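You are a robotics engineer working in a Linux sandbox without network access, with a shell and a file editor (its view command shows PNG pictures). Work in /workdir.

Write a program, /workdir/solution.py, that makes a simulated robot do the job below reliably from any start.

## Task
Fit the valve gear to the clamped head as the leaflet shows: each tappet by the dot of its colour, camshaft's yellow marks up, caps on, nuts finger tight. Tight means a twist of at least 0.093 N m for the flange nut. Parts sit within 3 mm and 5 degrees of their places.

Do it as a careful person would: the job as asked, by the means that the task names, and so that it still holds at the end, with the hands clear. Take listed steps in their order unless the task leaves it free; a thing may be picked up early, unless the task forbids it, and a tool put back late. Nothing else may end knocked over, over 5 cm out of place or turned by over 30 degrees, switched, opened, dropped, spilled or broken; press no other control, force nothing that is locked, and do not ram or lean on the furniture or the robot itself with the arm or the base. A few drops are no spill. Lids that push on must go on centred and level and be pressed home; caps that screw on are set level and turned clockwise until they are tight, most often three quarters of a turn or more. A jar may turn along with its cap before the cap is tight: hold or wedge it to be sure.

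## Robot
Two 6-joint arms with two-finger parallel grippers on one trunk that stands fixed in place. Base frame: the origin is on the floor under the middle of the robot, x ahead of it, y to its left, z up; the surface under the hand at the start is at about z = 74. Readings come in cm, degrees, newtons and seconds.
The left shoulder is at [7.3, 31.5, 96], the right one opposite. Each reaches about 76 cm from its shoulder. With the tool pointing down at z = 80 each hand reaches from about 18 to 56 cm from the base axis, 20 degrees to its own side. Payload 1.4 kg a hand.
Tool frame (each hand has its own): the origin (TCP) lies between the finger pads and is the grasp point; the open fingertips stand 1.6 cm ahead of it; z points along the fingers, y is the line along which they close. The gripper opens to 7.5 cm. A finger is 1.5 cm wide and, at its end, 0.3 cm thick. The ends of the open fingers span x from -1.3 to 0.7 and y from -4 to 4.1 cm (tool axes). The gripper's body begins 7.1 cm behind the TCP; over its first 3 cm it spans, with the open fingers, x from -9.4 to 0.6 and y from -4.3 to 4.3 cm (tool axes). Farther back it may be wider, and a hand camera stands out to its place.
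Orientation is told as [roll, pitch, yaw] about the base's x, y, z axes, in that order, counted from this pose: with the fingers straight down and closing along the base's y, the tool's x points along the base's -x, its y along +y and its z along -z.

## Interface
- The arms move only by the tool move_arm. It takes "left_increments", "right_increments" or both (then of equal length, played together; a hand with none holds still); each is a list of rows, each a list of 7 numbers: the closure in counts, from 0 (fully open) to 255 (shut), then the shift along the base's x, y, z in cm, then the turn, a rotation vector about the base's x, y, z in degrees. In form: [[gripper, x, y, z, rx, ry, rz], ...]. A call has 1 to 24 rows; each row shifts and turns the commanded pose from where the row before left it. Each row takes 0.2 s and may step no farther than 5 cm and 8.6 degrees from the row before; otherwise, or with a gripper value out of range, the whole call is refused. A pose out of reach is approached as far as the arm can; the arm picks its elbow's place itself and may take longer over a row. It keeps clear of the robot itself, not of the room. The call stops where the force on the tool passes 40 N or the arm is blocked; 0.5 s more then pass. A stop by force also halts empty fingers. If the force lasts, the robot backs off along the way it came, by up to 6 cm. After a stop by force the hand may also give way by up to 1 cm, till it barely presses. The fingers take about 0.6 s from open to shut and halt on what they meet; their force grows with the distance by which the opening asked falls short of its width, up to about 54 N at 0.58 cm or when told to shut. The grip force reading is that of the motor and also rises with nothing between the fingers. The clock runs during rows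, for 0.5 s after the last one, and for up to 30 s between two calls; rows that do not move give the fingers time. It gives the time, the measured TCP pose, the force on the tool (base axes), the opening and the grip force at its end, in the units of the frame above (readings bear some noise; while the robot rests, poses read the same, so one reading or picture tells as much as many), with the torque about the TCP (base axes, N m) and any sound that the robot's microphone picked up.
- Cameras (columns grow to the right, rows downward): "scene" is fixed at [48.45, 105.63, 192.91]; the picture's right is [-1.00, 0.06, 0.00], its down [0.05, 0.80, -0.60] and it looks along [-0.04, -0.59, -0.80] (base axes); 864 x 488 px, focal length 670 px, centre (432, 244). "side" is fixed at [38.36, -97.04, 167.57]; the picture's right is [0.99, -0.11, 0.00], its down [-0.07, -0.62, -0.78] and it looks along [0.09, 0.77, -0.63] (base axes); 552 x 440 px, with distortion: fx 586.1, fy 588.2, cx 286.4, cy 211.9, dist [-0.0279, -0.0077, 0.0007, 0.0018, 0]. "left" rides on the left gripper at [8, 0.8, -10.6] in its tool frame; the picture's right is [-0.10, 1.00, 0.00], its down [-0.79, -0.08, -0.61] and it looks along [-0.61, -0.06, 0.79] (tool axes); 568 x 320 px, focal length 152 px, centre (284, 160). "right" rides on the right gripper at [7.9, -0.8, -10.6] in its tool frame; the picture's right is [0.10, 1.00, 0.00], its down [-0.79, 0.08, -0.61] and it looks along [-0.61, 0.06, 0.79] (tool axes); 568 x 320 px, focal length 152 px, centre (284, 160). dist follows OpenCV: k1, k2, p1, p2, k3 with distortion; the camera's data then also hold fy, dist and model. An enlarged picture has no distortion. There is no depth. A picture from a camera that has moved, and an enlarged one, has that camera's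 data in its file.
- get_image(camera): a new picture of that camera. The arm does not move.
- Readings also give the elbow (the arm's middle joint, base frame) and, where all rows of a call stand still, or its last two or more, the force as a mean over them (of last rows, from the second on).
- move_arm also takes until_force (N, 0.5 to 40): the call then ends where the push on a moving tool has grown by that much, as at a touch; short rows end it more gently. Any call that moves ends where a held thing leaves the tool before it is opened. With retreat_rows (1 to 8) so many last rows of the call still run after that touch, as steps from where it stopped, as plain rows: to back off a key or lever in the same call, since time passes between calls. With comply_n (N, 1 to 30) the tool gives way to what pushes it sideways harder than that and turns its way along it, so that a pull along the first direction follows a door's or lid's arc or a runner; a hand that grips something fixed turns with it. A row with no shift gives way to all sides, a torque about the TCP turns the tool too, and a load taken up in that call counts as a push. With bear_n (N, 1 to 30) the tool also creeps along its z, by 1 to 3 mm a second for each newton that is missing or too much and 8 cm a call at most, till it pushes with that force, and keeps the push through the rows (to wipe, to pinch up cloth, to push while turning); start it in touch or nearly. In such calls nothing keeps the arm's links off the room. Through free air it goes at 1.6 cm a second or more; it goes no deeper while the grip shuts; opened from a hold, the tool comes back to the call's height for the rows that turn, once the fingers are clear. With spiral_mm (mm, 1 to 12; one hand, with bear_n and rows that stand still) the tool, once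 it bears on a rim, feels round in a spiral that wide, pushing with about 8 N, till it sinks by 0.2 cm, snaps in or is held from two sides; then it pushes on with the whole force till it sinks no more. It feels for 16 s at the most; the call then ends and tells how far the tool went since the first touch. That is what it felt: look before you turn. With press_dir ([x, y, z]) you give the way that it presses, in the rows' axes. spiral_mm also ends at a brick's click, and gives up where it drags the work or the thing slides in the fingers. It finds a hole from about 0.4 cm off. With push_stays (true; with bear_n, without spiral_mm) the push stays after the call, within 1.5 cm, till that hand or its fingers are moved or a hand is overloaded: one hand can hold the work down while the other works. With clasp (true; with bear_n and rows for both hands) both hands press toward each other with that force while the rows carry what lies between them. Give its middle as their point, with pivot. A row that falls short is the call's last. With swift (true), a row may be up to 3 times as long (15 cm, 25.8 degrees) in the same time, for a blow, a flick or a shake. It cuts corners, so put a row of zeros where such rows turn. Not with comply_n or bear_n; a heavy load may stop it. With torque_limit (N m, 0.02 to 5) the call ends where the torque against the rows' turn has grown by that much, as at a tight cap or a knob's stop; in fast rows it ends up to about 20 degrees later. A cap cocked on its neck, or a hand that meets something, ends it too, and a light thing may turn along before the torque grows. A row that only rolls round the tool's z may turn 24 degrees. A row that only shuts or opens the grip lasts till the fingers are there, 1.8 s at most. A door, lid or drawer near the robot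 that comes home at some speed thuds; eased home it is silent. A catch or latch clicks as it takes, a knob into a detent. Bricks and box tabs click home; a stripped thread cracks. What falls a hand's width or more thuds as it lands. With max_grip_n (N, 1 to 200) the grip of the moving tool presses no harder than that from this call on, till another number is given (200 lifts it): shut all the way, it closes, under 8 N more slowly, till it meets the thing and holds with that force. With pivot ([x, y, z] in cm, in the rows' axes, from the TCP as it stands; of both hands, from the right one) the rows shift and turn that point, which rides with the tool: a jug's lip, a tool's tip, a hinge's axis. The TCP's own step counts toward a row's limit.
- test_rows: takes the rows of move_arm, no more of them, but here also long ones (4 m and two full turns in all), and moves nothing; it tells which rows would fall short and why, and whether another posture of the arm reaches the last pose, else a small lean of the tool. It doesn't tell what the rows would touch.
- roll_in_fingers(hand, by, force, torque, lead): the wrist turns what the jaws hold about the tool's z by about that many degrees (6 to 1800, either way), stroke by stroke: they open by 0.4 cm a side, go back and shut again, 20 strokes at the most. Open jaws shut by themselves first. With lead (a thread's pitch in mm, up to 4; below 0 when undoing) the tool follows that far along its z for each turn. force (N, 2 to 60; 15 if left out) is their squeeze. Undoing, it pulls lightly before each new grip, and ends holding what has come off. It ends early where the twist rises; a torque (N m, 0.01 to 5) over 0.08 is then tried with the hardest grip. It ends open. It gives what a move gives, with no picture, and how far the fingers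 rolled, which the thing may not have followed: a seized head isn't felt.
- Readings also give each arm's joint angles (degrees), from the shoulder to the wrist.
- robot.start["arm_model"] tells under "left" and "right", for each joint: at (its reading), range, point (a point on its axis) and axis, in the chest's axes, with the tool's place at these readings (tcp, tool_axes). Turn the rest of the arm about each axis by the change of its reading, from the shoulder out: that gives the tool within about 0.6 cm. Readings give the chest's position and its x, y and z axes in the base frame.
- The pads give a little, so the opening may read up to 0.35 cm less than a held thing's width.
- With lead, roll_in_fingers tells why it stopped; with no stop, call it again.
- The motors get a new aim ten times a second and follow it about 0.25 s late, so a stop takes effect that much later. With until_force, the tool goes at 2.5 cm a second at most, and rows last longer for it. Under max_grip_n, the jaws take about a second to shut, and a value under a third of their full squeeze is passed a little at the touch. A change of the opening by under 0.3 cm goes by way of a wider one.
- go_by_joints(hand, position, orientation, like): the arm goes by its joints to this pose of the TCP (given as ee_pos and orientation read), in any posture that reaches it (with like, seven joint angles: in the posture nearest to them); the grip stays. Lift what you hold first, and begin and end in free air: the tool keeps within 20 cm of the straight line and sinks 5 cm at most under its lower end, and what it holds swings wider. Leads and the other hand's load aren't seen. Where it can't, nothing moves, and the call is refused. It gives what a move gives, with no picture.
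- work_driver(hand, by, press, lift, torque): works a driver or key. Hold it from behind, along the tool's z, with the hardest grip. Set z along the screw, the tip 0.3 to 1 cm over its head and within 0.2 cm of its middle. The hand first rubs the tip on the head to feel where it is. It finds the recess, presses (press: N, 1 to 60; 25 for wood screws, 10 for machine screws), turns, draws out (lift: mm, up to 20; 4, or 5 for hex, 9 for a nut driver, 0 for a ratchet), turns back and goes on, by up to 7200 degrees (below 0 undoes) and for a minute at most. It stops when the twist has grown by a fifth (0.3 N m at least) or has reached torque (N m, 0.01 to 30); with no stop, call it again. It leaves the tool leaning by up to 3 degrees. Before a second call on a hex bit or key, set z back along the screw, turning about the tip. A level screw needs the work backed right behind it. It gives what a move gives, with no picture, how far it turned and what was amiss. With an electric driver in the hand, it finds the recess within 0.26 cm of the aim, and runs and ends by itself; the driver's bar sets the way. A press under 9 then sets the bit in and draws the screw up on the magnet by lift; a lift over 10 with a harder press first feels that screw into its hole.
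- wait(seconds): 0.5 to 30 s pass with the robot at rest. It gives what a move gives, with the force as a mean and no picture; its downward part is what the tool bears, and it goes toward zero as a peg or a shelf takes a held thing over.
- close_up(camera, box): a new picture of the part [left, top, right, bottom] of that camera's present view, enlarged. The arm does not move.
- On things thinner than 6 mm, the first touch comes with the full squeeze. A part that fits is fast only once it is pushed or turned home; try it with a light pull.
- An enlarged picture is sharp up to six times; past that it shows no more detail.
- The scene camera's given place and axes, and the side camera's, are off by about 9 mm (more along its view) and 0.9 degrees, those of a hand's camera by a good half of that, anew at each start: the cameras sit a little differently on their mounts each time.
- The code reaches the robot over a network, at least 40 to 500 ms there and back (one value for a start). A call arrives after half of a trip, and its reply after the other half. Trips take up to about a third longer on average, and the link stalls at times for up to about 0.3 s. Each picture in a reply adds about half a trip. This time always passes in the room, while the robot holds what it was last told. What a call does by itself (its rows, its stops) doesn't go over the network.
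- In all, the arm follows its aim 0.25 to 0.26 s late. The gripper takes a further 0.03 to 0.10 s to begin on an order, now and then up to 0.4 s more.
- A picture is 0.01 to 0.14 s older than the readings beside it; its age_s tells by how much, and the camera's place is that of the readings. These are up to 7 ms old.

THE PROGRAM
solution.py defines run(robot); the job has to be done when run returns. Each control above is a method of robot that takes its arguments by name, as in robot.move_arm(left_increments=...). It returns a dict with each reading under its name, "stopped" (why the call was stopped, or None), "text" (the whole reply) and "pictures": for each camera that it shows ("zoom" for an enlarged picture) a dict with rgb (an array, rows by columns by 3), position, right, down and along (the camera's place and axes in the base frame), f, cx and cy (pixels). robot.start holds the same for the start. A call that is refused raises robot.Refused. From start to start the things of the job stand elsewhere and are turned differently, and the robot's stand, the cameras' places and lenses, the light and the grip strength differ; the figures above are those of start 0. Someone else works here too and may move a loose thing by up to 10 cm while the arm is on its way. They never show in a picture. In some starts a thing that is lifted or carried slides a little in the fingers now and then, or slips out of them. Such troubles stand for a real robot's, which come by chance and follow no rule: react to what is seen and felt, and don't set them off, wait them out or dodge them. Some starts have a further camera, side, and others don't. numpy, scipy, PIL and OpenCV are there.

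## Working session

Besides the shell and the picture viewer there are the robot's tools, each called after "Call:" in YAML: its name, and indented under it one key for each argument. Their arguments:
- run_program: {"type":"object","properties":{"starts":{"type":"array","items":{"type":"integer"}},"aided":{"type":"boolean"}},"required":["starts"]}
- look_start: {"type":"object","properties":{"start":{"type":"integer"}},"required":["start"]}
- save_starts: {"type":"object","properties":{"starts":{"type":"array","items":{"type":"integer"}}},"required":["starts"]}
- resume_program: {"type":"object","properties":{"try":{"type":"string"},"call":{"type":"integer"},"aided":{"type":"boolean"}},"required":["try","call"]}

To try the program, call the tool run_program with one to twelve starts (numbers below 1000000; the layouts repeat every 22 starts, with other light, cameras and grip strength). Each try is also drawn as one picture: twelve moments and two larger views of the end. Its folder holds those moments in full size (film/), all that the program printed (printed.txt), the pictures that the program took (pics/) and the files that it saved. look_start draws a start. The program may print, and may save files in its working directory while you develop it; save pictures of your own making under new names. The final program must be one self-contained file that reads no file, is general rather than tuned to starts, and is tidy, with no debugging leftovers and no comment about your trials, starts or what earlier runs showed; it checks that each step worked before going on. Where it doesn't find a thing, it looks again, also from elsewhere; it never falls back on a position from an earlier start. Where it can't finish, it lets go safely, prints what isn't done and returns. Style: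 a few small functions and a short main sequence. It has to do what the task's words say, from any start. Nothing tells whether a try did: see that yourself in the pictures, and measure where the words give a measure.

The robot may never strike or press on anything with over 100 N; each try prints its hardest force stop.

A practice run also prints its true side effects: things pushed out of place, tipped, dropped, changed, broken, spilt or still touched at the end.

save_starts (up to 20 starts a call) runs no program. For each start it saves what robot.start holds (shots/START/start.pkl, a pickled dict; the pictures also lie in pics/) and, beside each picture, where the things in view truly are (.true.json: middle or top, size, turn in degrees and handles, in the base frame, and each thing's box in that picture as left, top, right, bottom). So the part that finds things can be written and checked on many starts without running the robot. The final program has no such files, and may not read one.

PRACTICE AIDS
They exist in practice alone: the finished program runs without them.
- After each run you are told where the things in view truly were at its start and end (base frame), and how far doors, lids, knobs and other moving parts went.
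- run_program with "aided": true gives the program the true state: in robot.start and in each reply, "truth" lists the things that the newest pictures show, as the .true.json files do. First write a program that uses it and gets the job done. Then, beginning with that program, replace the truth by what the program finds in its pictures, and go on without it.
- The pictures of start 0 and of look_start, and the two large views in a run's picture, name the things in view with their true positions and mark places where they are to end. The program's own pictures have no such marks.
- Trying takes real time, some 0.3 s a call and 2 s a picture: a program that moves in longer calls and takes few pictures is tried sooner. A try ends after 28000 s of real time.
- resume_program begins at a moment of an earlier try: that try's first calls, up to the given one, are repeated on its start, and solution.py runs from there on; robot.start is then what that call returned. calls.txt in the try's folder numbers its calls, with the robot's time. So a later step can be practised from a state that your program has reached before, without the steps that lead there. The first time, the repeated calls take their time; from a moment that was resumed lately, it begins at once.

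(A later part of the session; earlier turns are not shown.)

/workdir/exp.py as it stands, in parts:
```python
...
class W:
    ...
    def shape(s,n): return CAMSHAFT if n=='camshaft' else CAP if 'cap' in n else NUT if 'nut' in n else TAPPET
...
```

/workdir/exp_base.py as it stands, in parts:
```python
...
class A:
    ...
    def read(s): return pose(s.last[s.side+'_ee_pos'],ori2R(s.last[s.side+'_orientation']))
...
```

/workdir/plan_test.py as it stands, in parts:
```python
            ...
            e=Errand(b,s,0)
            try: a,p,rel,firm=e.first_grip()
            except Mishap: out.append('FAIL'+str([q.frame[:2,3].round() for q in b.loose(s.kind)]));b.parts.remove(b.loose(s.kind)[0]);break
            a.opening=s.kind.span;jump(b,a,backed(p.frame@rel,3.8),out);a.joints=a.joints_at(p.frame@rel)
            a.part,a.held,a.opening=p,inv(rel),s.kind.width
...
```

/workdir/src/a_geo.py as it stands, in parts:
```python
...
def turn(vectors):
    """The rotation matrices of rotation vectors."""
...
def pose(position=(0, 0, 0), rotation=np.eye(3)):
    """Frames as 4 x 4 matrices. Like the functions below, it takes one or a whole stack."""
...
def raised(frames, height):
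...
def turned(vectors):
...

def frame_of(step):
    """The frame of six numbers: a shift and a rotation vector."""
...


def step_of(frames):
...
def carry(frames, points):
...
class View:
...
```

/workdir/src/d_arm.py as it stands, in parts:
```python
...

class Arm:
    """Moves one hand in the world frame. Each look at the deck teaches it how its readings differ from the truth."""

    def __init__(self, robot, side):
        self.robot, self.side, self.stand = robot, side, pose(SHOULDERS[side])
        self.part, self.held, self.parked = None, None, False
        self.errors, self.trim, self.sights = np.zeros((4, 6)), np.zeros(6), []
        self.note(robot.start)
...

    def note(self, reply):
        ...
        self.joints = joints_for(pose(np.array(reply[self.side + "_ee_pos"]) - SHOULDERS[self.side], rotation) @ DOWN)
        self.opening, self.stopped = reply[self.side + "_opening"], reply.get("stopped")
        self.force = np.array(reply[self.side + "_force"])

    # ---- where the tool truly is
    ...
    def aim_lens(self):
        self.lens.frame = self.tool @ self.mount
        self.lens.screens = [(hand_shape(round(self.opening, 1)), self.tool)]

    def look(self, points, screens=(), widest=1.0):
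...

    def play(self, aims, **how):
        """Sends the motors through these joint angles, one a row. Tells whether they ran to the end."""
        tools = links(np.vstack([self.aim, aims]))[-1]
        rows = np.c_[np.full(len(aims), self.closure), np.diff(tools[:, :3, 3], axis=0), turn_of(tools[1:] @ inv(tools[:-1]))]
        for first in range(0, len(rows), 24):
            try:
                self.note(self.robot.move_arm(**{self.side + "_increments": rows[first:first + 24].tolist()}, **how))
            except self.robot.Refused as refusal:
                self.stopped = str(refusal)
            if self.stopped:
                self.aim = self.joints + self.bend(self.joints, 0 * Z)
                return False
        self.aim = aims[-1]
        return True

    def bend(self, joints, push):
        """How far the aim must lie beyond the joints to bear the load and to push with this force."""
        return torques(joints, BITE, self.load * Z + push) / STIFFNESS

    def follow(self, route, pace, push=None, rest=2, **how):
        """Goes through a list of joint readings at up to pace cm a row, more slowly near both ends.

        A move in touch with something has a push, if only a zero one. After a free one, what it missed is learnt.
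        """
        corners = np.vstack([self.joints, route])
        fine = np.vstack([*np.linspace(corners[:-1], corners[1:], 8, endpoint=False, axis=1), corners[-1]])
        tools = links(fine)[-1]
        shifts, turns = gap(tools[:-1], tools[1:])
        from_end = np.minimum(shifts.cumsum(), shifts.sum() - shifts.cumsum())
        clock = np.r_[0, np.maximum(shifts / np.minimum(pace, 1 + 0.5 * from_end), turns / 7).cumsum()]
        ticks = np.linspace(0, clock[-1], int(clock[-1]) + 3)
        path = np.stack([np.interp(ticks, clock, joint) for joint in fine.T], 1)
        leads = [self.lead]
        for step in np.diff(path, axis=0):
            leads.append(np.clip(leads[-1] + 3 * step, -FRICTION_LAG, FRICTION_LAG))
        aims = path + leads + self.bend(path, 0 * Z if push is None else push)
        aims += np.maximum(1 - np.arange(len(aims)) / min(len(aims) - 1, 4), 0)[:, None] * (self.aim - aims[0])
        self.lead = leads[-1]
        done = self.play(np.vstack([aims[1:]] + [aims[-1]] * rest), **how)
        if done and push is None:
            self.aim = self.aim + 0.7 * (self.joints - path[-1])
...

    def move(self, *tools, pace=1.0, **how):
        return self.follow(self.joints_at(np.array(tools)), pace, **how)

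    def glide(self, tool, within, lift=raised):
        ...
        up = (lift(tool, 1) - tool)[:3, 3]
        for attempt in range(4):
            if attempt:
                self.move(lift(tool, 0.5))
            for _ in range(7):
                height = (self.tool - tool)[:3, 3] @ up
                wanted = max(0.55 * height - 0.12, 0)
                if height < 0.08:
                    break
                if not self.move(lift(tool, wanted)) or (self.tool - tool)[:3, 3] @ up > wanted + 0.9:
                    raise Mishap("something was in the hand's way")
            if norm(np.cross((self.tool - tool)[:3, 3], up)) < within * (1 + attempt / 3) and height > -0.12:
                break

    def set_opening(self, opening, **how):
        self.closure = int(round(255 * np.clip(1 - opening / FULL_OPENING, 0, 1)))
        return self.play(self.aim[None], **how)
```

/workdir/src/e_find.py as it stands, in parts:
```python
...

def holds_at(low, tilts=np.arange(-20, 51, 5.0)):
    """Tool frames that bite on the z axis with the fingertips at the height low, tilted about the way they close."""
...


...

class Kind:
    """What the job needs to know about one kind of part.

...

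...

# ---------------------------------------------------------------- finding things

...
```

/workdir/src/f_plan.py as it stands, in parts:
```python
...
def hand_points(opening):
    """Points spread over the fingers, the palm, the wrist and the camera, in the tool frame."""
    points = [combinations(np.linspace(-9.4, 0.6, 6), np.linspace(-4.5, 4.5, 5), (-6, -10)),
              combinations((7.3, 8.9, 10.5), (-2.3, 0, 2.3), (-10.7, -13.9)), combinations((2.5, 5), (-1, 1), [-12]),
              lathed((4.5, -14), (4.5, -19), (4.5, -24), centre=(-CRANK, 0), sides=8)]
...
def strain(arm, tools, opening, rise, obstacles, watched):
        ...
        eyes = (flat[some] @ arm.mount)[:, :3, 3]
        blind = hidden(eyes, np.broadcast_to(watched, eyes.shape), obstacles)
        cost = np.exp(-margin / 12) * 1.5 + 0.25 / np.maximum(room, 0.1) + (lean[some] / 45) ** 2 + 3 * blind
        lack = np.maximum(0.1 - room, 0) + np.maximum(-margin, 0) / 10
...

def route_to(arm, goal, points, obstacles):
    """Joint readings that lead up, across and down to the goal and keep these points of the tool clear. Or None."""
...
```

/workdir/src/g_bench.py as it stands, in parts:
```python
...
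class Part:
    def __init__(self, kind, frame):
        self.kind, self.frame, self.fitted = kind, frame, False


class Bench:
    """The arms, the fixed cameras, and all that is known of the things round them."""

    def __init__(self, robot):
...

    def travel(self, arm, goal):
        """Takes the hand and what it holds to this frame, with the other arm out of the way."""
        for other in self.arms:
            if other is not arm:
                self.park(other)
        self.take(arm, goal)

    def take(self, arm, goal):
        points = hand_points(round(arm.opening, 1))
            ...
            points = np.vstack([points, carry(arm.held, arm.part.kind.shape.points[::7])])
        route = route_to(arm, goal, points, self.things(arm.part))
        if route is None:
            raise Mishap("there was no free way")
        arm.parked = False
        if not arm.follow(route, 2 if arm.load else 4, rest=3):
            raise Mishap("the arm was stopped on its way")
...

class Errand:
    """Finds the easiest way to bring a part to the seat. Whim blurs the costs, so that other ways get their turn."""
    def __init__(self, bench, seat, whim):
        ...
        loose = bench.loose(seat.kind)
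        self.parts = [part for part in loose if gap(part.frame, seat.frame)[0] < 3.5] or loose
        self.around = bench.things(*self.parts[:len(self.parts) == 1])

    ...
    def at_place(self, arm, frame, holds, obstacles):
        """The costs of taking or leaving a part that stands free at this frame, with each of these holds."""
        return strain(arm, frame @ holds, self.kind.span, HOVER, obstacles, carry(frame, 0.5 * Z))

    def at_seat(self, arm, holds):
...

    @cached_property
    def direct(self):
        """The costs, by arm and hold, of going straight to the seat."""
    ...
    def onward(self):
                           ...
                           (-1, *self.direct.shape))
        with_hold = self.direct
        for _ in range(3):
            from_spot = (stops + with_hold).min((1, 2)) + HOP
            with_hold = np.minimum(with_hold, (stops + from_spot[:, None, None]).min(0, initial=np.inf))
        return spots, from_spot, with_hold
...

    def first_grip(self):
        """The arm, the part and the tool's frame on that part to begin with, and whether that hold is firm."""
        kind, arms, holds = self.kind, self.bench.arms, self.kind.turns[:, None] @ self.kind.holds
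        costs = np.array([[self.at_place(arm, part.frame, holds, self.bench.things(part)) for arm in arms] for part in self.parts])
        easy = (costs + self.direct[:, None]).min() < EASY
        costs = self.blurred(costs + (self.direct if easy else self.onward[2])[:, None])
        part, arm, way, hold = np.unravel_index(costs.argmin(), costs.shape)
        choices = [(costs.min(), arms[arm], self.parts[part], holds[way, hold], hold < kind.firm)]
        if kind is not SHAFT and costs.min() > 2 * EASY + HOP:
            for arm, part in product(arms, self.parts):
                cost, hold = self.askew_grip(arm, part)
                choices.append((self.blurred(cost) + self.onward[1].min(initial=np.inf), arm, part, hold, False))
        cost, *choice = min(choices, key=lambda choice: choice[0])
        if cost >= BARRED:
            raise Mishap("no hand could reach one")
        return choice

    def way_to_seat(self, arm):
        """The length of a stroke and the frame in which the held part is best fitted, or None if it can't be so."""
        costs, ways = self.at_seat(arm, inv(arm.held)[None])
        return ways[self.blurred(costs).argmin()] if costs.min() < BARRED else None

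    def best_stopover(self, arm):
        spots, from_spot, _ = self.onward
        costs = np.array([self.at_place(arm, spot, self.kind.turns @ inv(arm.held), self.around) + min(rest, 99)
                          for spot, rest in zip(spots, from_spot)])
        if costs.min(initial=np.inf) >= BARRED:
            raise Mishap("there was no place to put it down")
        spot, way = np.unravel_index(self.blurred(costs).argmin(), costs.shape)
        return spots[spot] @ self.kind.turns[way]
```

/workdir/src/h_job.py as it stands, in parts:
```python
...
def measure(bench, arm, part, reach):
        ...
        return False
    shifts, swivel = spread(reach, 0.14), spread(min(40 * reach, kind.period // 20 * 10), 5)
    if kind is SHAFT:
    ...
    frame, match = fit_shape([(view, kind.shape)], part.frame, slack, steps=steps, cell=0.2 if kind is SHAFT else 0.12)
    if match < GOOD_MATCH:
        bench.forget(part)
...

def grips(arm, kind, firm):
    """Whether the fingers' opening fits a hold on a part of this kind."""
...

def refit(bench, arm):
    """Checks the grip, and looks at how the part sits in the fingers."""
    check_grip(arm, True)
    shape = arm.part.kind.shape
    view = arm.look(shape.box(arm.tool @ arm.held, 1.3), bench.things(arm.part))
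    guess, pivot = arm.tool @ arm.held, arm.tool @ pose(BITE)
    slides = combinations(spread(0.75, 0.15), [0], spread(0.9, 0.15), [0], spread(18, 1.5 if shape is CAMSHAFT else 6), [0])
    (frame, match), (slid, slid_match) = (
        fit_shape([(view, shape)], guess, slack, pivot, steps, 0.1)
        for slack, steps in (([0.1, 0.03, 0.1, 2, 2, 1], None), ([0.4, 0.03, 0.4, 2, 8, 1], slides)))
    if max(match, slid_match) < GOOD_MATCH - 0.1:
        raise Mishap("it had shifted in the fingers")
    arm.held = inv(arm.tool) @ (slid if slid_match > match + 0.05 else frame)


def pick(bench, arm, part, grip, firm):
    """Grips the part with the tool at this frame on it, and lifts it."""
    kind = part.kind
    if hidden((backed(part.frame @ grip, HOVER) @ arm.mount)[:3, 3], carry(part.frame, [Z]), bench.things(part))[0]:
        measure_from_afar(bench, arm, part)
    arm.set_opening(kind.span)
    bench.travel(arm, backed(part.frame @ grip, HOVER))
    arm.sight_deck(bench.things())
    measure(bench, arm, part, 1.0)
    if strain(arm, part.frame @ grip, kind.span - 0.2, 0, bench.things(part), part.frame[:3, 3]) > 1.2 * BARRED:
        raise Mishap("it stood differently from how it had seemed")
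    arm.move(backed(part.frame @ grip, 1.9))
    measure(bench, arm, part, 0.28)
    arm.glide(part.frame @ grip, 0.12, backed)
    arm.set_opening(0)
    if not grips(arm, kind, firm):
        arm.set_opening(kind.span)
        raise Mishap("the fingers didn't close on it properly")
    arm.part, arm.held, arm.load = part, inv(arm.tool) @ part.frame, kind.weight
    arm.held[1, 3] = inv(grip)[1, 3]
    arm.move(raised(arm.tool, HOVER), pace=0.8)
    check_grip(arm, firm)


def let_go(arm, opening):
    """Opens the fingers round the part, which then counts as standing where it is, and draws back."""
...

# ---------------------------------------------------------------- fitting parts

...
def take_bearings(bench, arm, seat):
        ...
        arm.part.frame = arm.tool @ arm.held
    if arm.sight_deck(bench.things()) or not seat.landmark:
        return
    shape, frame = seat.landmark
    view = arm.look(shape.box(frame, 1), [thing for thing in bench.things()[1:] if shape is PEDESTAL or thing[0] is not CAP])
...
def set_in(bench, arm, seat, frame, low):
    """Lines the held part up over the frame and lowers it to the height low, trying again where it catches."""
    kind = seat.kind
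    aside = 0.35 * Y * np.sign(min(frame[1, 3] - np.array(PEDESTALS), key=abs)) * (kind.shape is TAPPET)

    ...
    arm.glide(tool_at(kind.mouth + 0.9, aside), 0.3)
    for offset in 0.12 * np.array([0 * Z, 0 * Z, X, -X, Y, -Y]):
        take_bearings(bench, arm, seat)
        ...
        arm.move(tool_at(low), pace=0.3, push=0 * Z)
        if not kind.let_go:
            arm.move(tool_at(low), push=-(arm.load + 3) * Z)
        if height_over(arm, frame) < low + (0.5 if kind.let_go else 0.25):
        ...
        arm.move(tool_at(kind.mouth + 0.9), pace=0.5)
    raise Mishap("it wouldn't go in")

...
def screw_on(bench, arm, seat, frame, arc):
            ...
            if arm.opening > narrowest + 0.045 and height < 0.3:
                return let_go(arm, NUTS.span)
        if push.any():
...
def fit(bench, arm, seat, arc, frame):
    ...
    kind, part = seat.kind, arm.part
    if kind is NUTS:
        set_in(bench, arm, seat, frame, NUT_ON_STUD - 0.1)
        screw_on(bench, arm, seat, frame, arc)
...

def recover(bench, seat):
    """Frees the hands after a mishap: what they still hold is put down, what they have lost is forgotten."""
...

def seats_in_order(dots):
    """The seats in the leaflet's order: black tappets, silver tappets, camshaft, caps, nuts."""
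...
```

```bash
cd /workdir; cp -r src tmp/src_031; python3 - <<'E'
import re
def sub(f,a,b):
    s=open(f).read();assert s.count(a)==1,(f,a,s.count(a));open(f,'w').write(s.replace(a,b))
f='src/d_arm.py'
sub(f,'''class Arm:
    """Moves one hand in the world frame. Each look at the deck teaches it how its readings differ from the truth."""
''','''def paced(corners, pace):
    """Joint angles, one a row, that lead through these at up to pace cm a row, more slowly near both ends."""
    fine = np.vstack([*np.linspace(corners[:-1], corners[1:], 8, endpoint=False, axis=1), corners[-1]])
    tools = links(fine)[-1]
    shifts, turns = gap(tools[:-1], tools[1:])
    from_end = np.minimum(shifts.cumsum(), shifts.sum() - shifts.cumsum())
    clock = np.r_[0, np.maximum(shifts / np.minimum(pace, 1 + 0.5 * from_end), turns / 7).cumsum()]
    ticks = np.linspace(0, clock[-1], int(clock[-1]) + 3)
    return np.stack([np.interp(ticks, clock, joint) for joint in fine.T], 1)


class Arm:
    """Moves one hand in the world frame. Each look at the deck teaches it how its readings differ from the truth.

    held is the frame of its part in the tool frame. Another arm that holds the same part belongs to its team and moves along.
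    """
''')
sub(f,'''        self.part, self.held, self.parked = None, None, False
''','''        self.part, self.held, self.grasped, self.team, self.parked = None, None, 0.0, [self], False
''')
sub(f,'''        self.opening, self.stopped = reply[self.side + "_opening"], reply.get("stopped")
        self.force = np.array(reply[self.side + "_force"])
''','''        self.opening, self.force = reply[self.side + "_opening"], np.array(reply[self.side + "_force"])
''')
sub(f,'''        self.lens.screens = [(hand_shape(round(self.opening, 1)), self.tool)]
''','''        self.lens.screens = [(hand_shape(round(arm.opening, 1)), arm.tool) for arm in self.team]
''')
s=open(f).read()
a=s.index('    def play(self');b=s.index('    def move(self')
s=s[:a]+'''    def play(self, aims, **how):
        """Sends the team's motors through these joint angles, by arm and row. Tells whether they ran to the end."""
        tools = links(np.concatenate([[[arm.aim] for arm in self.team], aims], 1))[-1]
        steps = np.concatenate([np.diff(tools[..., :3, 3], axis=1), turn_of(tools[:, 1:] @ inv(tools[:, :-1]))], -1)
        pieces = int((norm(steps.reshape(-1, 2, 3), axis=-1) / (4.8, 8.3)).max()) + 1
        steps = steps.repeat(pieces, 1) / pieces
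        for first in range(0, steps.shape[1], 24):
            reply = self.robot.move_arm(**how, **{arm.side + "_increments": [[arm.closure, *step] for step in own.tolist()]
                                                  for arm, own in zip(self.team, steps[:, first:first + 24])})
            for arm, own in zip(self.team, aims):
                arm.note(reply)
                arm.aim = arm.joints + arm.bend(arm.joints, -arm.force) if reply["stopped"] or "bear_n" in how else own[-1]
            if reply["stopped"]:
                return False
        return True

    @staticmethod
    def bend(joints, force):
        """How far the aim must lie beyond the joints for the hand to push with this force."""
        return torques(joints, BITE, force) / STIFFNESS

    def aims_along(self, path, push):
        """The aims that take the joints along the path against their friction, with the load and this push."""
        leads = [self.lead]
        for step in np.diff(path, axis=0):
            leads.append(np.clip(leads[-1] + 3 * step, -FRICTION_LAG, FRICTION_LAG))
        self.lead, aims = leads[-1], path + leads + self.bend(path, self.load * Z + push)
        return aims + np.maximum(1 - np.arange(len(aims)) / min(len(aims) - 1, 4), 0)[:, None] * (self.aim - aims[0])

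    def follow(self, route, pace, push=None, rest=2):
        """Goes through a list of joint readings and rests for so many rows. Tells whether it got there.

        A move in touch with something has a push, if only a zero one. After a free one, what it missed is learnt.
        """
        paths = [paced(np.vstack([self.joints, route]), pace)]
        for mate in self.team[1:]:
            path = mate.joints_at(self.tools_at(paths[0]) @ self.held @ inv(mate.held))
            paths.append(path + np.linspace(mate.joints - path[0], 0, len(path)))
        aims = np.array([arm.aims_along(path, 0 * Z if push is None else push) for arm, path in zip(self.team, paths)])
        done = self.play(np.pad(aims[:, 1:], ((0, 0), (0, rest), (0, 0)), "edge"))
        if done and push is None:
            for arm, path in zip(self.team, paths):
                arm.aim = arm.aim + 0.7 * (arm.joints - path[-1])
        return done

'''+s[b:]
open(f,'w').write(s)
sub(f,'''    def set_opening(self, opening, **how):
        self.closure = int(round(255 * np.clip(1 - opening / FULL_OPENING, 0, 1)))
        return self.play(self.aim[None], **how)
''','''    def feel_round(self):
        """Bears down lightly and feels round in a spiral till what the hand holds sinks in."""
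        self.play([[self.aim] * 4], bear_n=5, spiral_mm=5, press_dir=[0, 0, -1])

    def set_opening(self, opening):
        self.closure = int(round(255 * np.clip(1 - opening / FULL_OPENING, 0, 1)))
        return self.play([[arm.aim] for arm in self.team])
''')
E
grep -n "Refused\|stopped" src/*.py; grep -h "REFUSED" runs/03*/log.txt | cut -c1-150 | sort | uniq -c | sort -rn | head; grep -h '!!' runs/031*/log.txt | cut -d' ' -f3- | cut -c1-200 | sed 's/[0-9.-]\+/N/g' | sort | uniq -c | sort -rn | head -20
```

```text
src/d_arm.py:147:                arm.aim = arm.joints + arm.bend(arm.joints, -arm.force) if reply["stopped"] or "bear_n" in how else own[-1]
src/d_arm.py:148:            if reply["stopped"]:
src/g_bench.py:51:            raise Mishap("the arm was stopped on its way")
      1 342 621s !!REFUSED move_arm row 1 steps farther than a row can; nothing moved
      1 341 621s !!REFUSED move_arm row 1 steps farther than a row can; nothing moved
      1 292 526s !!REFUSED move_arm row 1 steps farther than a row can; nothing moved
      1 287 530s !!REFUSED move_arm row 1 steps farther than a row can; nothing moved
     15 !! None ['the left tool went since the first touch: [N, N, N]']
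      4 !!REFUSED move_arm row N steps farther than a row can; nothing moved
      4 !! stopped in row N (left hand): it sank and bears again, or is held from two sides; the commanded pose is now the measured one ['the left tool went since the first touch: [N, N, N]', 'stop
      3 !! None ['the right tool went since the first touch: [N, N, N]']
      3 !! None ["left hand out of reach, approached as far as the arm can: row N (row N: the arm can't take that pose from this posture; short by N cm and N degrees)"]
      2 !! stopped in row N (right hand): the arm was blocked; the commanded pose is now the measured one ['stopped in row N (right hand): the arm was blocked; the commanded pose is now the measured one']
      2 !! stopped in row N (left hand): the held thing left the tool; the commanded pose is now the measured one ['stopped in row N (left hand): the held thing left the tool; the commanded pose is now the me
      1 !! stopped in row N (right hand): the held thing left the tool; the commanded pose is now the measured one ['stopped in row N (right hand): the held thing left the tool; the commanded pose is now the 
      1 !! stopped in row N (right hand): the held thing left the tool; the commanded pose is now the measured one ['stopped in row N (right hand): the held thing left the tool; the commanded pose is now th
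      1 !! stopped in row N (right hand): the force on the tool passed its limit at N N (the readings are from after the stop); the commanded pose is now the measured one ['the right tool went since the firs
      1 !! stopped in row N (left hand): the force on the tool passed its limit at N N (the readings are from after the stop); the commanded pose is now the measured one ['stopped in row N (left hand): the f
      1 !! stopped in row N (left hand): the arm was blocked; the commanded pose is now the measured one ['stopped in row N (left hand): the arm was blocked; the commanded pose is now the measured one']
      1 !! stopped in row N (left hand): it sank and bears again, or is held from two sides; the commanded pose is now the measured one ['the left tool went since the first touch: [N, N, N]', 'stopp
```

```bash
cd /workdir; cat > ed.py <<'E'
def sub(f,a,b):
    f='/workdir/src/'+f;s=open(f).read();assert s.count(a)==1,(f,a,s.count(a));open(f,'w').write(s.replace(a,b))
def between(f,a,b,new):
    f='/workdir/src/'+f;s=open(f).read();assert s.count(a)==1,(f,a,s.count(a));i=s.index(a);j=s.index(b,i) if b else len(s);open(f,'w').write(s[:i]+new+s[j:])
E
python3 - <<'E'
from ed import *
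between('e_find.py','class Kind:','# ---------------------------------------------------------------- finding things','''def lobe_holds(ys):
    """Holds across the lobes at these places, leaning along their noses, which point away from the robot and down."""
    return np.vstack([pose(y * Y, turn(-lean * Y) @ turn(end * Z)) @ holds_at(-0.8, np.arange(0, 41, 5.0))
                      for y in ys for lean in (25, 30, 35) for end in (-90, 90)])


def stood(frames, shape):
    """These frames shifted so that the shape rests on the bench with its middle over the origin."""
    points = carry(frames, shape.points)
    return pose(-points.min(-2) - np.ptp(points, axis=-2) / 2 * (1, 1, 0)) @ frames


class Kind:
    """What the job needs to know about one kind of part.

    It looks the same after each of its turns. It can be fitted in its firm holds; the others only serve to bring it
    to a better place. mouth is its height over its seat where it begins to go in, let_go where it may be let go,
    and ease how far the fingers open then. Its lies are the ways it can rest: upright, a quarter turn about y away
    from that, and a further quarter turn away.
    """

    def __init__(self, name, count, shape, width, height, period, firm, mouth, let_go, ease=0.7, falls=(), others=(), weight=0.0):
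        self.name, self.count, self.shape, self.weight, self.height = name, count, shape, weight, height
        self.width, self.span, self.ease = width, width + 1.4, ease
        self.period, self.turns = period, yaws(np.arange(0, 360, period))
        self.holds, self.firm = np.vstack([*firm, *others]), sum(map(len, firm))
        self.mouth, self.let_go = mouth, let_go
        self.lies = np.array([np.eye(4)] + [stood(turned(fall), shape) for fall in falls])

    def stance(self, frame):
        """The number of the lie that is nearest to this frame, and the level frame from which the part lies so."""
        stances = frame @ self.turns[:, None] @ inv(self.lies)
        way, lie = np.unravel_index(stances[..., 2, 2].argmax(), stances.shape[:2])
        return lie, levelled(stances[way, lie])


BLACK, SILVER = (Kind(colour + " tappet", 4, TAPPET, 3.1, 2.6, 10, [holds_at(1.4)], mouth=1.7, let_go=0.6, falls=(90 * Y, 180 * Y))
                 for colour in ("black", "silver"))
CAPS = Kind("cap", 3, CAP, 1.8, 2.0, 180, [pose(x * X) @ holds_at(0.8) for x in spread(2.6, 1.3)], mouth=2.95, let_go=1.4,
            falls=(90 * Y, 180 * Y, 90 * X))
NUTS = Kind("nut", 6, NUT, 1.3, 1.34, 60, [holds_at(0.55)], mouth=0.95, let_go=0, ease=1.4, falls=(98 * Y, 180 * Y))
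SHAFT = Kind("camshaft", 1, CAMSHAFT, 2.4, 1.19, 360, [shaft_holds([0], np.arange(10, 31, 5))], mouth=2.4, let_go=0.8, ease=0.4,
             others=[shaft_holds(range(15, 360, 15), np.array([15, 25]))], weight=12.8)
KINDS = (BLACK, SILVER, SHAFT, CAPS, NUTS)
LOBE_WIDTH, LOBE_HOLDS = 3.16, {"left": lobe_holds([11.9]), "right": lobe_holds([-6.7, -16])}


''')
sub('a_geo.py','''def frame_of(step):''','''def levelled(frame):
    """The frame with its z straight up."""
    return pose(frame[:3, 3], turn(np.degrees(np.arctan2(frame[1, 0] - frame[0, 1], frame[0, 0] + frame[1, 1])) * Z))


def frame_of(step):''')
sub('f_plan.py','''np.linspace(-9.4, 0.6, 6), np.linspace(-4.5, 4.5, 5), (-6, -10)),
              combinations((7.3, 8.9, 10.5), (-2.3, 0, 2.3), (-10.7, -13.9))''','''np.linspace(-9.6, 0.8, 6), np.linspace(-4.7, 4.7, 5), (-5.9, -10)),
              combinations((7.1, 8.9, 10.8), (-2.6, 0, 2.6), (-10.4, -13.9))''')
sub('f_plan.py','(lean[some] / 45) ** 2 + 3 * blind','(lean[some] / 45) ** 2 + (lean[some] / 50) ** 6 + 3 * blind')
sub('f_plan.py','''def route_to(arm''','''def level_route(arm, goal):
    """Joint readings that lead straight up, level across and straight down to the goal."""
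    start, top = arm.tool, max(arm.tool[2, 3], goal[2, 3])
    corners = np.array([start, raised(start, top - start[2, 3]), raised(goal, top - goal[2, 3]), goal])
    legs = [a @ frame_of(np.linspace(0, step_of(inv(a) @ b), 7)[1:]) for a, b in zip(corners, corners[1:])]
    return arm.joints_at(np.vstack(legs))


def route_to(arm''')
sub('g_bench.py','''            if other is not arm:
                self.park(other)''','''            if other is not arm and not other.part:
                self.park(other)''')
sub('g_bench.py','''        route = route_to(arm, goal, points, self.things(arm.part))
''','''        route = level_route(arm, goal) if arm.team[1:] else route_to(arm, goal, points, self.things(arm.part))
''')
sub('g_bench.py','''arm.follow(route, 2 if arm.load else 4, rest=3)''','''arm.follow(route, 2 if arm.part else 4, rest=3)''')
E
grep -n "eased" src/*.py
```

```text
src/g_bench.py:230:        costs = strain(arm, raised(frames, kind.let_go)[:, None] @ holds, kind.eased, kind.mouth - kind.let_go + 2,
src/h_job.py:228:        rooms = room_around(carry(raised(frame, lows) @ inv(arm.held), hand_points(kind.eased)), bench.things(part))
src/h_job.py:230:        let_go(arm, kind.eased)
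```

```bash
cd /workdir; python3 - <<'E'
from ed import *
sub('d_arm.py','self.part, self.held, self.grasped, self.team, self.parked = None, None, 0.0, [self], False','self.part, self.held, self.width, self.team, self.parked = None, None, 0.0, [self], False')
sub('d_arm.py','''    held is the frame of its part in the tool frame. Another arm that holds the same part belongs to its team and moves along.
''','''    held is the frame of its part in the tool frame, and width how wide that is between the fingers. Another arm that
    holds the same part belongs to its team and moves along.
''')
sub('d_arm.py','''        self.closure = int(round(255 * np.clip(1 - opening / FULL_OPENING, 0, 1)))
''','''        for arm in self.team:
            arm.closure = int(round(255 * np.clip(1 - opening / FULL_OPENING, 0, 1)))
''')
sub('e_find.py','''        return lie, levelled(stances[way, lie])
''','''        return lie, levelled(stances[way, lie])

    def settled(self, frame):
        """The frame in which a small part comes to rest that is let go at this one, in touch with the ground."""
        lie, stance = self.stance(frame)
        return raised(stance, carry(frame, self.shape.points)[:, 2].min() - stance[2, 3]) @ self.lies[lie]
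''')
sub('e_find.py','self.width, self.span, self.ease = width, width + 1.4, ease','self.width, self.span, self.ease = width, width + PLAY, ease')
sub('e_find.py','''def holds_at(low''','''PLAY = 1.4  # how much wider than a part the fingers open to come round it


def holds_at(low''')
sub('e_find.py','ease=1.4, falls','ease=PLAY, falls')
sub('e_find.py','LOBE_WIDTH, LOBE_HOLDS = 3.16,','LOBE_WIDTH, LOBE_HOLDS = 3.25,')
between('g_bench.py','    def travel(self','    def take(self','''    def travel(self, arm, goal, staying=()):
        """Takes the hand and what it holds to this frame, with the other arm out of the way unless it is to stay."""
        for other in self.arms:
            if other not in (*arm.team, *staying):
                self.park(other)
        self.take(arm, goal)

''')
sub('g_bench.py','''        arm.parked = False
        if not arm.follow''','''        arm.parked = False
        if not arm.follow''')
sub('g_bench.py','''        self.kind, self.frame, self.fitted = kind, frame, False
''','''        self.kind, self.frame, self.fitted = kind, frame, False

    @property
    def lie(self):
        return self.kind.stance(self.frame)[0]
''')
sub('g_bench.py','''        self.parts = [part for part in loose if gap(part.frame, seat.frame)[0] < 3.5] or loose
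''','''        upright = [part for part in loose if not part.lie]
        self.parts = [part for part in upright if gap(part.frame, seat.frame)[0] < 3.5] or upright or loose[:1]
''')
sub('g_bench.py','''        return strain(arm, frame @ holds, self.kind.span, HOVER, obstacles, carry(frame, 0.5 * Z))
''','''        costs = strain(arm, frame @ holds, self.kind.span, HOVER, obstacles, frame[..., :3, 3] + 0.5 * Z)
        return costs + self.kind.weight * (angle_between((frame @ holds)[..., :3, 2], -Z) / 100) ** 2
''')
sub('g_bench.py','kind.eased, kind.mouth - kind.let_go + 2,','kind.width + kind.ease, kind.mouth + 2 - kind.let_go,')
sub('g_bench.py','''    @cached_property
    def direct(self):''','''    def with_both_hands(self, frame):
        """The cost of taking the camshaft by two lobes from this frame straight to its seat, and the arms' holds."""
        if self.kind is not SHAFT or angle_between(frame[:3, 1], Y) > 20:
            return np.inf, {}
        frames, grips, worst = np.array([frame, self.seat.frame]), {}, 0
        for arm in self.bench.arms:
            holds = LOBE_HOLDS[arm.side]
            costs = sum(strain(arm, end @ holds, LOBE_WIDTH + PLAY, BEARING + SHAFT.mouth + 3 - end[2, 3], self.around, end[:3, 3] + 3 * Z)
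                        for end in frames)
            grips[arm], worst = holds[self.blurred(costs).argmin()], max(worst, costs.min())
        return worst + 1, grips

    @cached_property
    def direct(self):''')
sub('g_bench.py','''        with_hold = self.direct
        for _ in range(3):
            from_spot = (stops + with_hold).min((1, 2)) + HOP
''','''        with_hold, two_handed = self.direct, [self.with_both_hands(spot)[0] for spot in spots]
        for _ in range(3):
            from_spot = np.minimum((stops + with_hold).min((1, 2)), two_handed) + HOP
''')
between('g_bench.py','    def first_grip(self):','    def way_to_seat','''    def first_grip(self):
        """The part to begin with, the tool's frame on it for each arm that takes it, and whether that hold is firm."""
        kind, arms, holds = self.kind, self.bench.arms, self.kind.turns[:, None] @ self.kind.holds
        costs = np.array([[self.at_place(arm, part.frame, holds, self.bench.things(part)) for arm in arms] for part in self.parts])
        cost, grips = self.with_both_hands(self.parts[0].frame)
        choices = [(self.blurred(cost), self.parts[0], grips, True)]
        easy = min(cost, (costs + self.direct[:, None]).min()) < EASY
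        costs = self.blurred(costs + (self.direct if easy else self.onward[2])[:, None])
        part, arm, way, hold = np.unravel_index(costs.argmin(), costs.shape)
        choices.append((costs.min(), self.parts[part], {arms[arm]: holds[way, hold]}, hold < kind.firm))
        if kind is not SHAFT and costs.min() > 2 * EASY + HOP:
            for arm, part in product(arms, self.parts):
                cost, hold = self.askew_grip(arm, part)
                choices.append((self.blurred(cost) + self.onward[1].min(initial=np.inf), part, {arm: hold}, False))
        return easiest(choices)

    def tumble(self):
        """How the fallen part is turned a quarter nearer to upright, or else brought to where it can be.

        Returns the part, the arm with the tool's frame on it, and the frame at which it is put down.
        """
        kind, part = self.kind, self.parts[0]
        lying, choices = kind.lies[part.lie], []
        ways = np.array([way for way in kind.turns if (part.frame @ way @ inv(lying))[2, 2] > 0.997])
        ways = ways[::len(ways) // 12 + 1]
        along, facing, tilt, aside, depth = combinations(np.unique([-2.6, 2.6] if kind is CAPS else 0), (0, 180), spread(55, 5),
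                                                         (-0.5, -0.1, 0.3), (0.3, 0.6, 0.9)).T
        holds = (inv(lying) @ pose(carry(lying, np.outer(along, X) + 0.55 * kind.height * Z) * (1, 0, 1)) @ yaws(facing)
                 @ turned(np.outer(tilt, Y)) @ DOWN @ pose(-np.c_[aside, 0 * aside, TIP - depth]))
        angles = np.r_[0, -90:-60:5, 90:60:-5]
        ends = stood(turned(np.outer(angles, Y)) @ lying, kind.shape)
        tall = carry(ends, kind.shape.points)[..., 2].max(1)
        nearer = [kind.stance(end)[0] == min(part.lie, 2) - 1 for end in ends]
        extras = np.where(nearer, ((90 - np.abs(angles)) * tall ** 2 / 140) ** 2, np.where(angles, np.inf, 3 * EASY))
        extras = extras[:, None] + 0.5 / depth + 4 * (aside + 0.1) ** 2
        tools = ends[:, None] @ holds
        awkward = (angle_between(tools[..., :3, 2], -Z) / 45) ** 4 + 0.5 / np.maximum(room_around(carry(tools, hand_points(kind.span)), []), 1e-3)
        spots = (pose(np.unique([spot[:3, 3] for spot in self.onward[0] if spot[2, 3] == 0], axis=0))[:, None]
                 @ yaws(np.arange(0, 360, 30))).reshape(-1, 4, 4)
        for arm in self.bench.arms:
            picks = self.at_place(arm, part.frame, ways[:, None] @ holds, self.around)
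            best = np.argsort(self.blurred(extras + awkward + picks.min(0)), axis=None)[:12]
            for end, hold in zip(*np.unravel_index(best, extras.shape)):
                way = ways[picks[:, hold].argmin()]
                costs = self.blurred(self.at_place(arm, spots @ ends[end], holds[hold], self.around))
                choices.append((costs.min() + extras[end, hold] + picks[:, hold].min(), part, {arm: way @ holds[hold]},
                                spots[costs.argmin()] @ ends[end] @ inv(way)))
        return easiest(choices)

''')
sub('g_bench.py','''class Errand:''','''def easiest(choices):
    """The cheapest of these choices without its cost, which comes first."""
    cost, *choice = min(choices, key=lambda choice: choice[0])
    if cost >= BARRED:
        raise Mishap("no hand could reach one")
    return choice


class Errand:''')
sub('f_plan.py','''        blind = hidden(eyes, np.broadcast_to(watched, eyes.shape), obstacles)
''','''        blind = hidden(eyes, np.broadcast_to(watched, tools.shape[:-2] + (3,)).reshape(-1, 3)[some], obstacles)
''')

between('h_job.py','def grips(arm','def refit(','''def gripping(arm, firm):
    """Whether the team's fingers stand as wide as they should on the part."""
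    return all(-0.35 < mate.opening - mate.width < 0.04 if firm else 0.6 * mate.width < mate.opening < mate.width + 1
               for mate in arm.team)


def check_grip(arm, firm):
    if not gripping(arm, firm):
        raise Mishap("it slipped")


''')
between('h_job.py','def refit(','# ---------------------------------------------------------------- fitting parts','''def refit(bench, arm):
    """Checks the grip, and looks at how the part sits in the fingers."""
    check_grip(arm, True)
    shape = arm.part.kind.shape
    sights = [(mate.look(shape.box(arm.tool @ arm.held, 1.3), bench.things(arm.part)), shape) for mate in arm.team]
    guess, pivot = arm.tool @ arm.held, arm.tool @ pose(BITE)
    slides = combinations(spread(0.75, 0.15), [0], spread(0.9, 0.15), [0], spread(18, 1.5 if shape is CAMSHAFT else 6), [0])
    (frame, match), (slid, slid_match) = (
        fit_shape(sights, guess, slack, pivot, steps, 0.1)
        for slack, steps in (([0.1, 0.03, 0.1, 2, 2, 1], None), ([0.4, 0.03, 0.4, 2, 8, 1], slides)))
    if max(match, slid_match) < GOOD_MATCH - 0.1:
        raise Mishap("it had shifted in the fingers")
    for mate in arm.team:
        mate.held = inv(mate.tool) @ (slid if slid_match > match + 0.05 else frame)


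def reach_for(bench, arm, part, grip, staying):
    """Brings the open fingers round the part, with the tool at this frame on it."""
    if hidden((backed(part.frame @ grip, HOVER) @ arm.mount)[:3, 3], [part.frame[:3, 3] + Z], bench.things(part))[0]:
        measure_from_afar(bench, arm, part)
    arm.set_opening(arm.width + PLAY)
    bench.travel(arm, backed(part.frame @ grip, HOVER), staying)
    arm.sight_deck(bench.things())
    measure(bench, arm, part, 1.0)
    if strain(arm, part.frame @ grip, arm.width + PLAY - 0.2, 0, bench.things(part), part.frame[:3, 3]) > 1.2 * BARRED:
        raise Mishap("it stood differently from how it had seemed")
    arm.move(backed(part.frame @ grip, 1.9))
    measure(bench, arm, part, 0.28)
    arm.glide(part.frame @ grip, 0.12, backed)


def pick(bench, part, grips, firm):
    """Grips the part with one hand or both and lifts it. Returns the arm that leads."""
    team = []
    for arm, grip in grips.items():
        arm.width = LOBE_WIDTH if len(grips) > 1 else part.kind.width
        reach_for(bench, arm, part, grip, team)
        team.append(arm)
    for arm, grip in grips.items():
        arm.team, arm.part, arm.held = sorted(team, key=lambda mate: mate is not arm), part, inv(arm.tool) @ part.frame
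        arm.held[1, 3] = inv(grip)[1, 3]
    arm.set_opening(0)
    if not gripping(arm, firm):
        let_go(arm, PLAY)
        raise Mishap("the fingers didn't close on it properly")
    for mate in team:
        mate.load = part.kind.weight / len(team)
    arm.move(raised(arm.tool, HOVER), pace=0.8)
    check_grip(arm, firm)
    return arm


def let_go(arm, ease):
    """Opens the fingers by so much round the part, which then counts as standing where it is, and draws back."""
    arm.move(arm.tool, push=-arm.load * Z)
    arm.part.frame = arm.tool @ arm.held
    arm.set_opening(arm.width + ease)
    for mate in arm.team:
        mate.team, mate.part, mate.load = [mate], None, 0
        mate.move(backed(mate.tool, 1.5), backed(mate.tool, HOVER), pace=0.8)


def put_down(bench, arm, frame):
    part, tool = arm.part, frame @ inv(arm.held)
    bench.travel(arm, raised(tool, HOVER))
    part.frame = arm.tool @ arm.held
    arm.sight_deck(bench.things())
    check_grip(arm, False)
    arm.glide(raised(tool, 1.5 if arm.load else 0.5), 0.25)
    arm.move(raised(tool, -0.1), pace=0.3, push=0 * Z)
    arm.move(tool, push=-(arm.load + 2) * Z)
    let_go(arm, PLAY)
    frame = pose(np.r_[part.frame[:2, 3], frame[2, 3]], frame)
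    part.frame = frame if part.kind is SHAFT else part.kind.settled(frame)


''')
sub('h_job.py','''    if arm.sight_deck(bench.things()) or not seat.landmark:
        return
''','''    if all([mate.sight_deck(bench.things()) for mate in arm.team]) or not seat.landmark:
        return
''')
between('h_job.py','    for offset in 0.12 * np.array','    raise Mishap("it wouldn\'t go in")','''    for attempt in range(4):
        take_bearings(bench, arm, seat)
        refit(bench, arm)
        arm.glide(tool_at(kind.mouth + 0.2), 0.07)
        arm.move(tool_at(max(kind.mouth - 0.7, low)), pace=0.15, push=0 * Z)
        arm.move(tool_at(low), pace=0.3, push=0 * Z)
        if not kind.let_go:
            arm.move(tool_at(low), push=-3 * Z)
        if attempt and kind is not SHAFT and height_over(arm, frame) > deep_enough:
            arm.feel_round()
        if height_over(arm, frame) < deep_enough:
            return
        arm.move(raised(arm.tool, 0.5), pace=0.5, push=0 * Z)
        arm.move(tool_at(kind.mouth + 0.9), pace=0.5)
''')
sub('h_job.py','''    kind = seat.kind
    aside = 0.35''','''    kind, deep_enough = seat.kind, low + (0.25 if seat.kind is NUTS else 0.5)
    aside = 0.35''')
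sub('h_job.py','''        if not kind.let_go:
            arm.move(tool_at(low), push=-3 * Z)''','''        if kind is NUTS:
            arm.move(tool_at(low), push=-3 * Z)''')
sub('h_job.py','return let_go(arm, NUTS.span)','return let_go(arm, PLAY)')
sub('h_job.py','hand_points(kind.eased))','hand_points(arm.width + kind.ease))')
sub('h_job.py','let_go(arm, kind.eased)','let_go(arm, kind.ease)')
between('h_job.py','def recover(','def seats_in_order','''def set_down_here(arm):
    """Lowers a hand till what it holds bears on something, and lets go."""
    height = np.inf
    while 2.5 < arm.tool[2, 3] < height - 0.4:
        height = arm.tool[2, 3]
        arm.move(raised(arm.tool, -1), push=0 * Z)
    let_go(arm, PLAY)


def recover(bench, seat):
    """Frees the hands after a mishap: what they still hold is put down, what they have lost is forgotten."""
    for arm in bench.arms:
        if arm.part and any(mate.opening < 0.5 * mate.width for mate in arm.team):
            arm.part.frame = arm.tool @ arm.held
            bench.forget(arm.part)
            for mate in arm.team:
                mate.team = [mate]
                if mate.opening > 0.5 * mate.width:
                    set_down_here(mate)
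                mate.part, mate.load = None, 0
    for arm in bench.arms:
        if arm.tool[2, 3] < 18:
            arm.move((raised if arm.part else backed)(arm.tool, HOVER))
        if arm.part:
            put_down(bench, arm, pose(REST_MIDDLE + ON_REST * Z) if arm.team[1:] else Errand(bench, seat, 2).best_stopover(arm))


def next_step(bench, seat, errand):
    """Rights a fallen part, or takes one to a stopover or to the seat. Tells whether it sits there."""
    if errand.parts[0].lie:
        part, grips, frame = errand.tumble()
        put_down(bench, pick(bench, part, grips, False), frame)
        return False
    part, grips, firm = errand.first_grip()
    arm = pick(bench, part, grips, firm)
    way = (0, seat.frame) if arm.team[1:] else firm and errand.way_to_seat(arm)
    if way:
        fit(bench, arm, seat, *way)
    else:
        put_down(bench, arm, errand.best_stopover(arm))
    return part.fitted


def fill(bench, seat):
    """Brings a part to the seat, step by step and through mishaps. Tells whether it sits there."""
    mishaps, shaken = 0, False
    for _ in range(20):
        try:
            if shaken:
                recover(bench, seat)
            shaken = False
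            bench.survey(seat.kind)
            if next_step(bench, seat, Errand(bench, seat, min(mishaps, 4))):
                return True
        except (Mishap, bench.robot.Refused) as mishap:
            print(f"{seat.name}: {mishap}")
            mishaps, shaken = mishaps + 1, True
    with suppress(Mishap):
        recover(bench, seat)
    return False


''')
between('h_job.py','''    shifts, swivel = spread(reach, 0.14)''','''    if match < GOOD_MATCH:''','''    swivel = 0 if kind.shape is TAPPET and part.lie != 1 else min(40 * reach, 30)
    shifts, turns, pivot = spread(reach, 0.14), spread(swivel, 5), pose(carry(part.frame, kind.height / 2 * Z))
    if kind is SHAFT:
        steps = combinations(shifts[::2], shifts[::2], [0], [0], turns[::2], spread(2 * reach, 1))
        frame, match = fit_shape([(view, CAMSHAFT)], part.frame, [0.5, 0.5, 0.3, 1, 5, 2], steps=steps, cell=0.2)
    else:
        steps = combinations(shifts, shifts, [0], [0], [0], turns)
        frame, match = fit_shape([(view, kind.shape)], part.frame, [0.5, 0.5, 0.1, 0, 0, min(swivel, 5)], pivot, steps)
''')
E
python3 - <<'E'
s=open('/workdir/plan_test.py').read()
a=s.index("            try: a,p,rel,firm=e.first_grip()")
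s=s.replace("try: a,p,rel,firm=e.first_grip()","try: p,g,firm=e.first_grip();(a,rel),*_=g.items()")
s=s.replace("            a.opening=s.kind.span;jump","            if len(g)>1: out.append('BOTH');p.frame=s.frame;p.fitted=True;break\n            a.opening=s.kind.span;jump")
open('/workdir/plan_test.py','w').write(s)
E
python3 -c "import dev;dev.load()"; time bash pt.sh
```

```text
0 [53.5 15. ] |b L |b L |b L |b L |s L |s L |s L |s L~-10/0.24 (-20,37,0) L |cam BOTH |c R (-17,-18,0) L |c R (-17,-18,0) L |c R~8/0.52 (-2,-37,0) R |n L 120 |n L 120 |n L 120 |n L 120 |n R 60 |n R 120 40s
1 [43.5  0. ] |b L |b L |b L |b L |s L |s L |s L |s L |cam L |c R |c R (-17,-18,0) L |c R |n R 120 |n R 180 |n L 120 |n R (-17,-4,0) L 180 |n R 180 |n R 180 21s
2 [38.5  0. ] |b L |b L |b L |b L |s L |s L |s L |s L |cam L~-15/0.47 (-11,32,2)[0. 0. 0.] L |c R |c R |c R |n R 180 |n R 180 |n R 60 |n R (-5,6,8) L 180 |n R 180 |n R 180 25s
3 [ 43.5 -25. ] |b R |b R |b R |b R |s R |s R |s R |s R |cam R |c R |c R |c R~-10/0.47 (-20,-37,0) R |n R 180 |n R 180 |n R 120 |n R 60 |n R 180 |n R 180 23s
4 [53.5  5. ] |b L |b L |b L |b L |s L |s L (-17,18,0) R |s L |s L |cam L~29/-0.08 (-17,0,4)[  0. -30.   0.] L |c R |c R (-17,-18,0) L |c R |n L 60 |n R 60 |n L 120 |n R (-23,-18,0) L 180 |n R 120 |n R 120 34s
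5 [43.5  5. ] |b L |b L |b L |b L |s L |s L |s L |s L |cam L |c R |c R (-17,-18,0) L |c R |n R 120 |n R 120 |n R (-17,-18,0) L 180 |n R (-17,-18,0) L 180 |n R 180 |n R 180 23s
6 [53.5  0. ] |b L |b L |b L |b L |s R |s L (-23,-6,0) R |s L |s L |cam BOTH |c R |c R (-17,18,0) L |c R |n R 60 |n L 120 |n L 120 |n R (-23,-6,0) L 180 |n R 120 |n R 180 22s
7 [53.5  5. ] |b L |b L |b L |b FAIL[([12., 12.])] |s L |s L (-23,6,0) R |s L |s L |cam BOTH |c R |c R (-17,-18,0) L |c R~13/0.39 (-11,-37,0) R |n L 60 |n L 120 |n R (-23,-18,0) L 120 |n R (-23,-18,0) L 180 |n R 120 |n R 120 39s
8 [48.5  0. ] |b L |b L |b L |b L |s R |s L |s L |s L |cam L |c R |c R (-17,18,0) L |c R~12/0.41 (-2,-37,0) R |n L 120 |n R 120 |n L 120 |n R (-17,18,0) L 180 |n R 180 |n R 180 27s
9 [43.5  0. ] |b L |b L |b L |b L |s L |s L |s L |s L |cam L |c R |c R (-17,-4,0) L |c R |n R 120 |n R 180 |n L 120 |n R (-17,-18,0) L 180 |n R 180 |n R 180 21s
10 [58.5  0. ] |b L |b L |b L |b L |s R |s L (-23,18,0) R |s L |s L |cam BOTH |c R |c R~12/0.42 (-23,-18,0) L |c R~17/0.37 (-2,-37,0) R |n R 60 |n R 60 |n L 120 |n R (-23,-18,0) L 120 |n R 60 |n R 120 40s
11 [ 48.5 -20. ] |b R |b R |b R |b L |s R |s R |s L (-20,29,0) R |s L |cam R |c R |c R |c R~-23/0.27 (-11,-37,0) R |n R 180 |n R 180 |n R 120 |n R (-11,-29,0) R 120 |n R 180 |n R 180 25s
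12 [48.5  0. ] |b L |b L |b L |b L |s L |s L |s L |s L |cam L |c R |c R (-17,-18,0) L |c R |n R 120 |n R 120 |n R (-17,-18,0) L 120 |n R (-17,-18,0) L 180 |n R 180 |n R 180 23s
13 [48.5 10. ] |b L |b L |b L |b L |s L |s L |s L |s L |cam L |c R |c R (-17,-18,0) L |c R |n L 120 |n L 120 |n L 120 |n L 120 |n R 120 |n R 180 18s
14 [48.5  5. ] |b L |b L |b L |b L |s L |s L |s L |s L |cam L (-11,32,2)[0. 0. 0.] L |c R |c R (-17,18,0) L |c R~5/0.58 (-2,-37,0) R |n L 120 |n L 120 |n L 120 |n FAIL[([ -3., -24.])] |n R 120 |n R 180 49s
15 [53.5  5. ] |b L |b L |b L |b FAIL[([10., 16.])] |s L |s L (-23,6,0) R |s L |s L |cam BOTH |c R |c R (-17,-18,0) L |c R |n L 60 |n L 120 |n R (-17,-18,0) L 120 |n R (-17,18,0) L 180 |n R 120 |n R 120 34s
16 [48.5 10. ] |b L |b L |b L |b L |s L |s L |s L |s L |cam L |c R |c R (-17,-18,0) L |c R |n L 120 |n R 60 |n R (-17,-18,0) L 180 |n R (-17,-18,0) L 180 |n R 120 |n R 180 23s
17 [43.5 10. ] |b L |b L |b L |b L |s L |s L |s L |s L |cam L |c R |c R (-17,-18,0) L |c R |n L 180 |n L 180 |n R (-17,-18,0) L 180 |n R (-17,-18,0) L 180 |n R 180 |n R 180 22s
18 [ 48.5 -20. ] |b R |b R |b R |b FAIL[([26., 27.])] |s R |s R |s L (-11,29,0) R |s L |cam R |c R |c R |c R~14/0.37 (-11,-29,0) R |n R 180 |n R 180 |n R 120 |n R (-11,-29,0) R 120 |n R 180 |n R 180 33s
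19 [48.5 20. ] |b L |b L |b L |b L |s L |s L |s L |s L |cam L |c L |c R (-17,-18,0) L |c R |n L 180 |n L 180 |n L 120 |n L 120 |n L 120 |n L 120 22s
20 [43.5  5. ] |b L |b L |b L |b L |s L |s L |s L |s L |cam L |c R |c R (-17,-18,0) L |c R |n R 120 |n L (-2,37,0) L 180 |n R (-17,-18,0) L 180 |n L~7/0.38 (-2,37,0) L 180 |n R 180 |n R 180 34s
21 [53.5 15. ] |b L |b L |b L |b L |s L |s L |s L |s L |cam BOTH |c R (-17,-18,0) L |c R~12/0.48 (-20,-29,0) L |c R~-5/0.63 (-2,-37,0) R |n L 120 |n L 120 |n R (-17,-18,0) L 120 |n R (-23,-18,0) L 180 |n R 60 |n R 120 38s
real	5m53.529s
user	10m36.743s
sys	0m1.598s
```

```bash
cd /workdir; python3 - <<'E'
import pickle,numpy as np
s=pickle.load(open('shots/7/start.pkl','rb'))
for j in s['arm_model']['left']['joints'] if 'joints' in s['arm_model']['left'] else [s['arm_model']['left']]: print(j)
E
python3 mont.py tmp/m.png 2 1 shots/7/pics/*scene.png shots/15/pics/*scene.png shots/18/pics/*scene.png shots/14/pics/*scene.png; ls shots/7/pics
```

```text
{'at': [23.14, 2.75, 0.0, 92.89, 84.34, 89.65, 23.11], 'range': [[-148.0, 173.0], [-88.0, 118.0], [0.0, 0.0], [2.0, 175.0], [-88.0, 88.0], [2.0, 178.0], [-118.0, 118.0]], 'point': [[6.0, 30.0, -4.09], [7.84, 29.21, 0.0], [7.84, 29.21, 0.0], [9.0, 28.71, 26.37], [31.96, 18.9, 29.93], [35.6, 17.35, 22.53], [31.96, 18.88, 19.0]], 'axis': [[0.0, 0.0, -1.0], [0.393, 0.9195, 0.0], [0.0, 0.0, 0.0], [0.393, 0.9195, 0.0], [0.393, 0.9195, 0.0], [0.9195, -0.393, 0.0003], [0.0021, 0.0057, 1.0]], 'slides': [False, False, False, False, False, False, False], 'tcp': [27.53, 18.81, 5.91], 'tool_axes': [[-1.0, 0.0006, 0.0021], [0.0005, 1.0, -0.0057], [-0.0021, -0.0057, -1.0]]}
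000_left.json
000_left.png
000_left.true.json
000_right.json
000_right.png
000_right.true.json
000_scene.json
000_scene.png
000_scene.true.json
000_side.json
000_side.png
000_side.true.json
```

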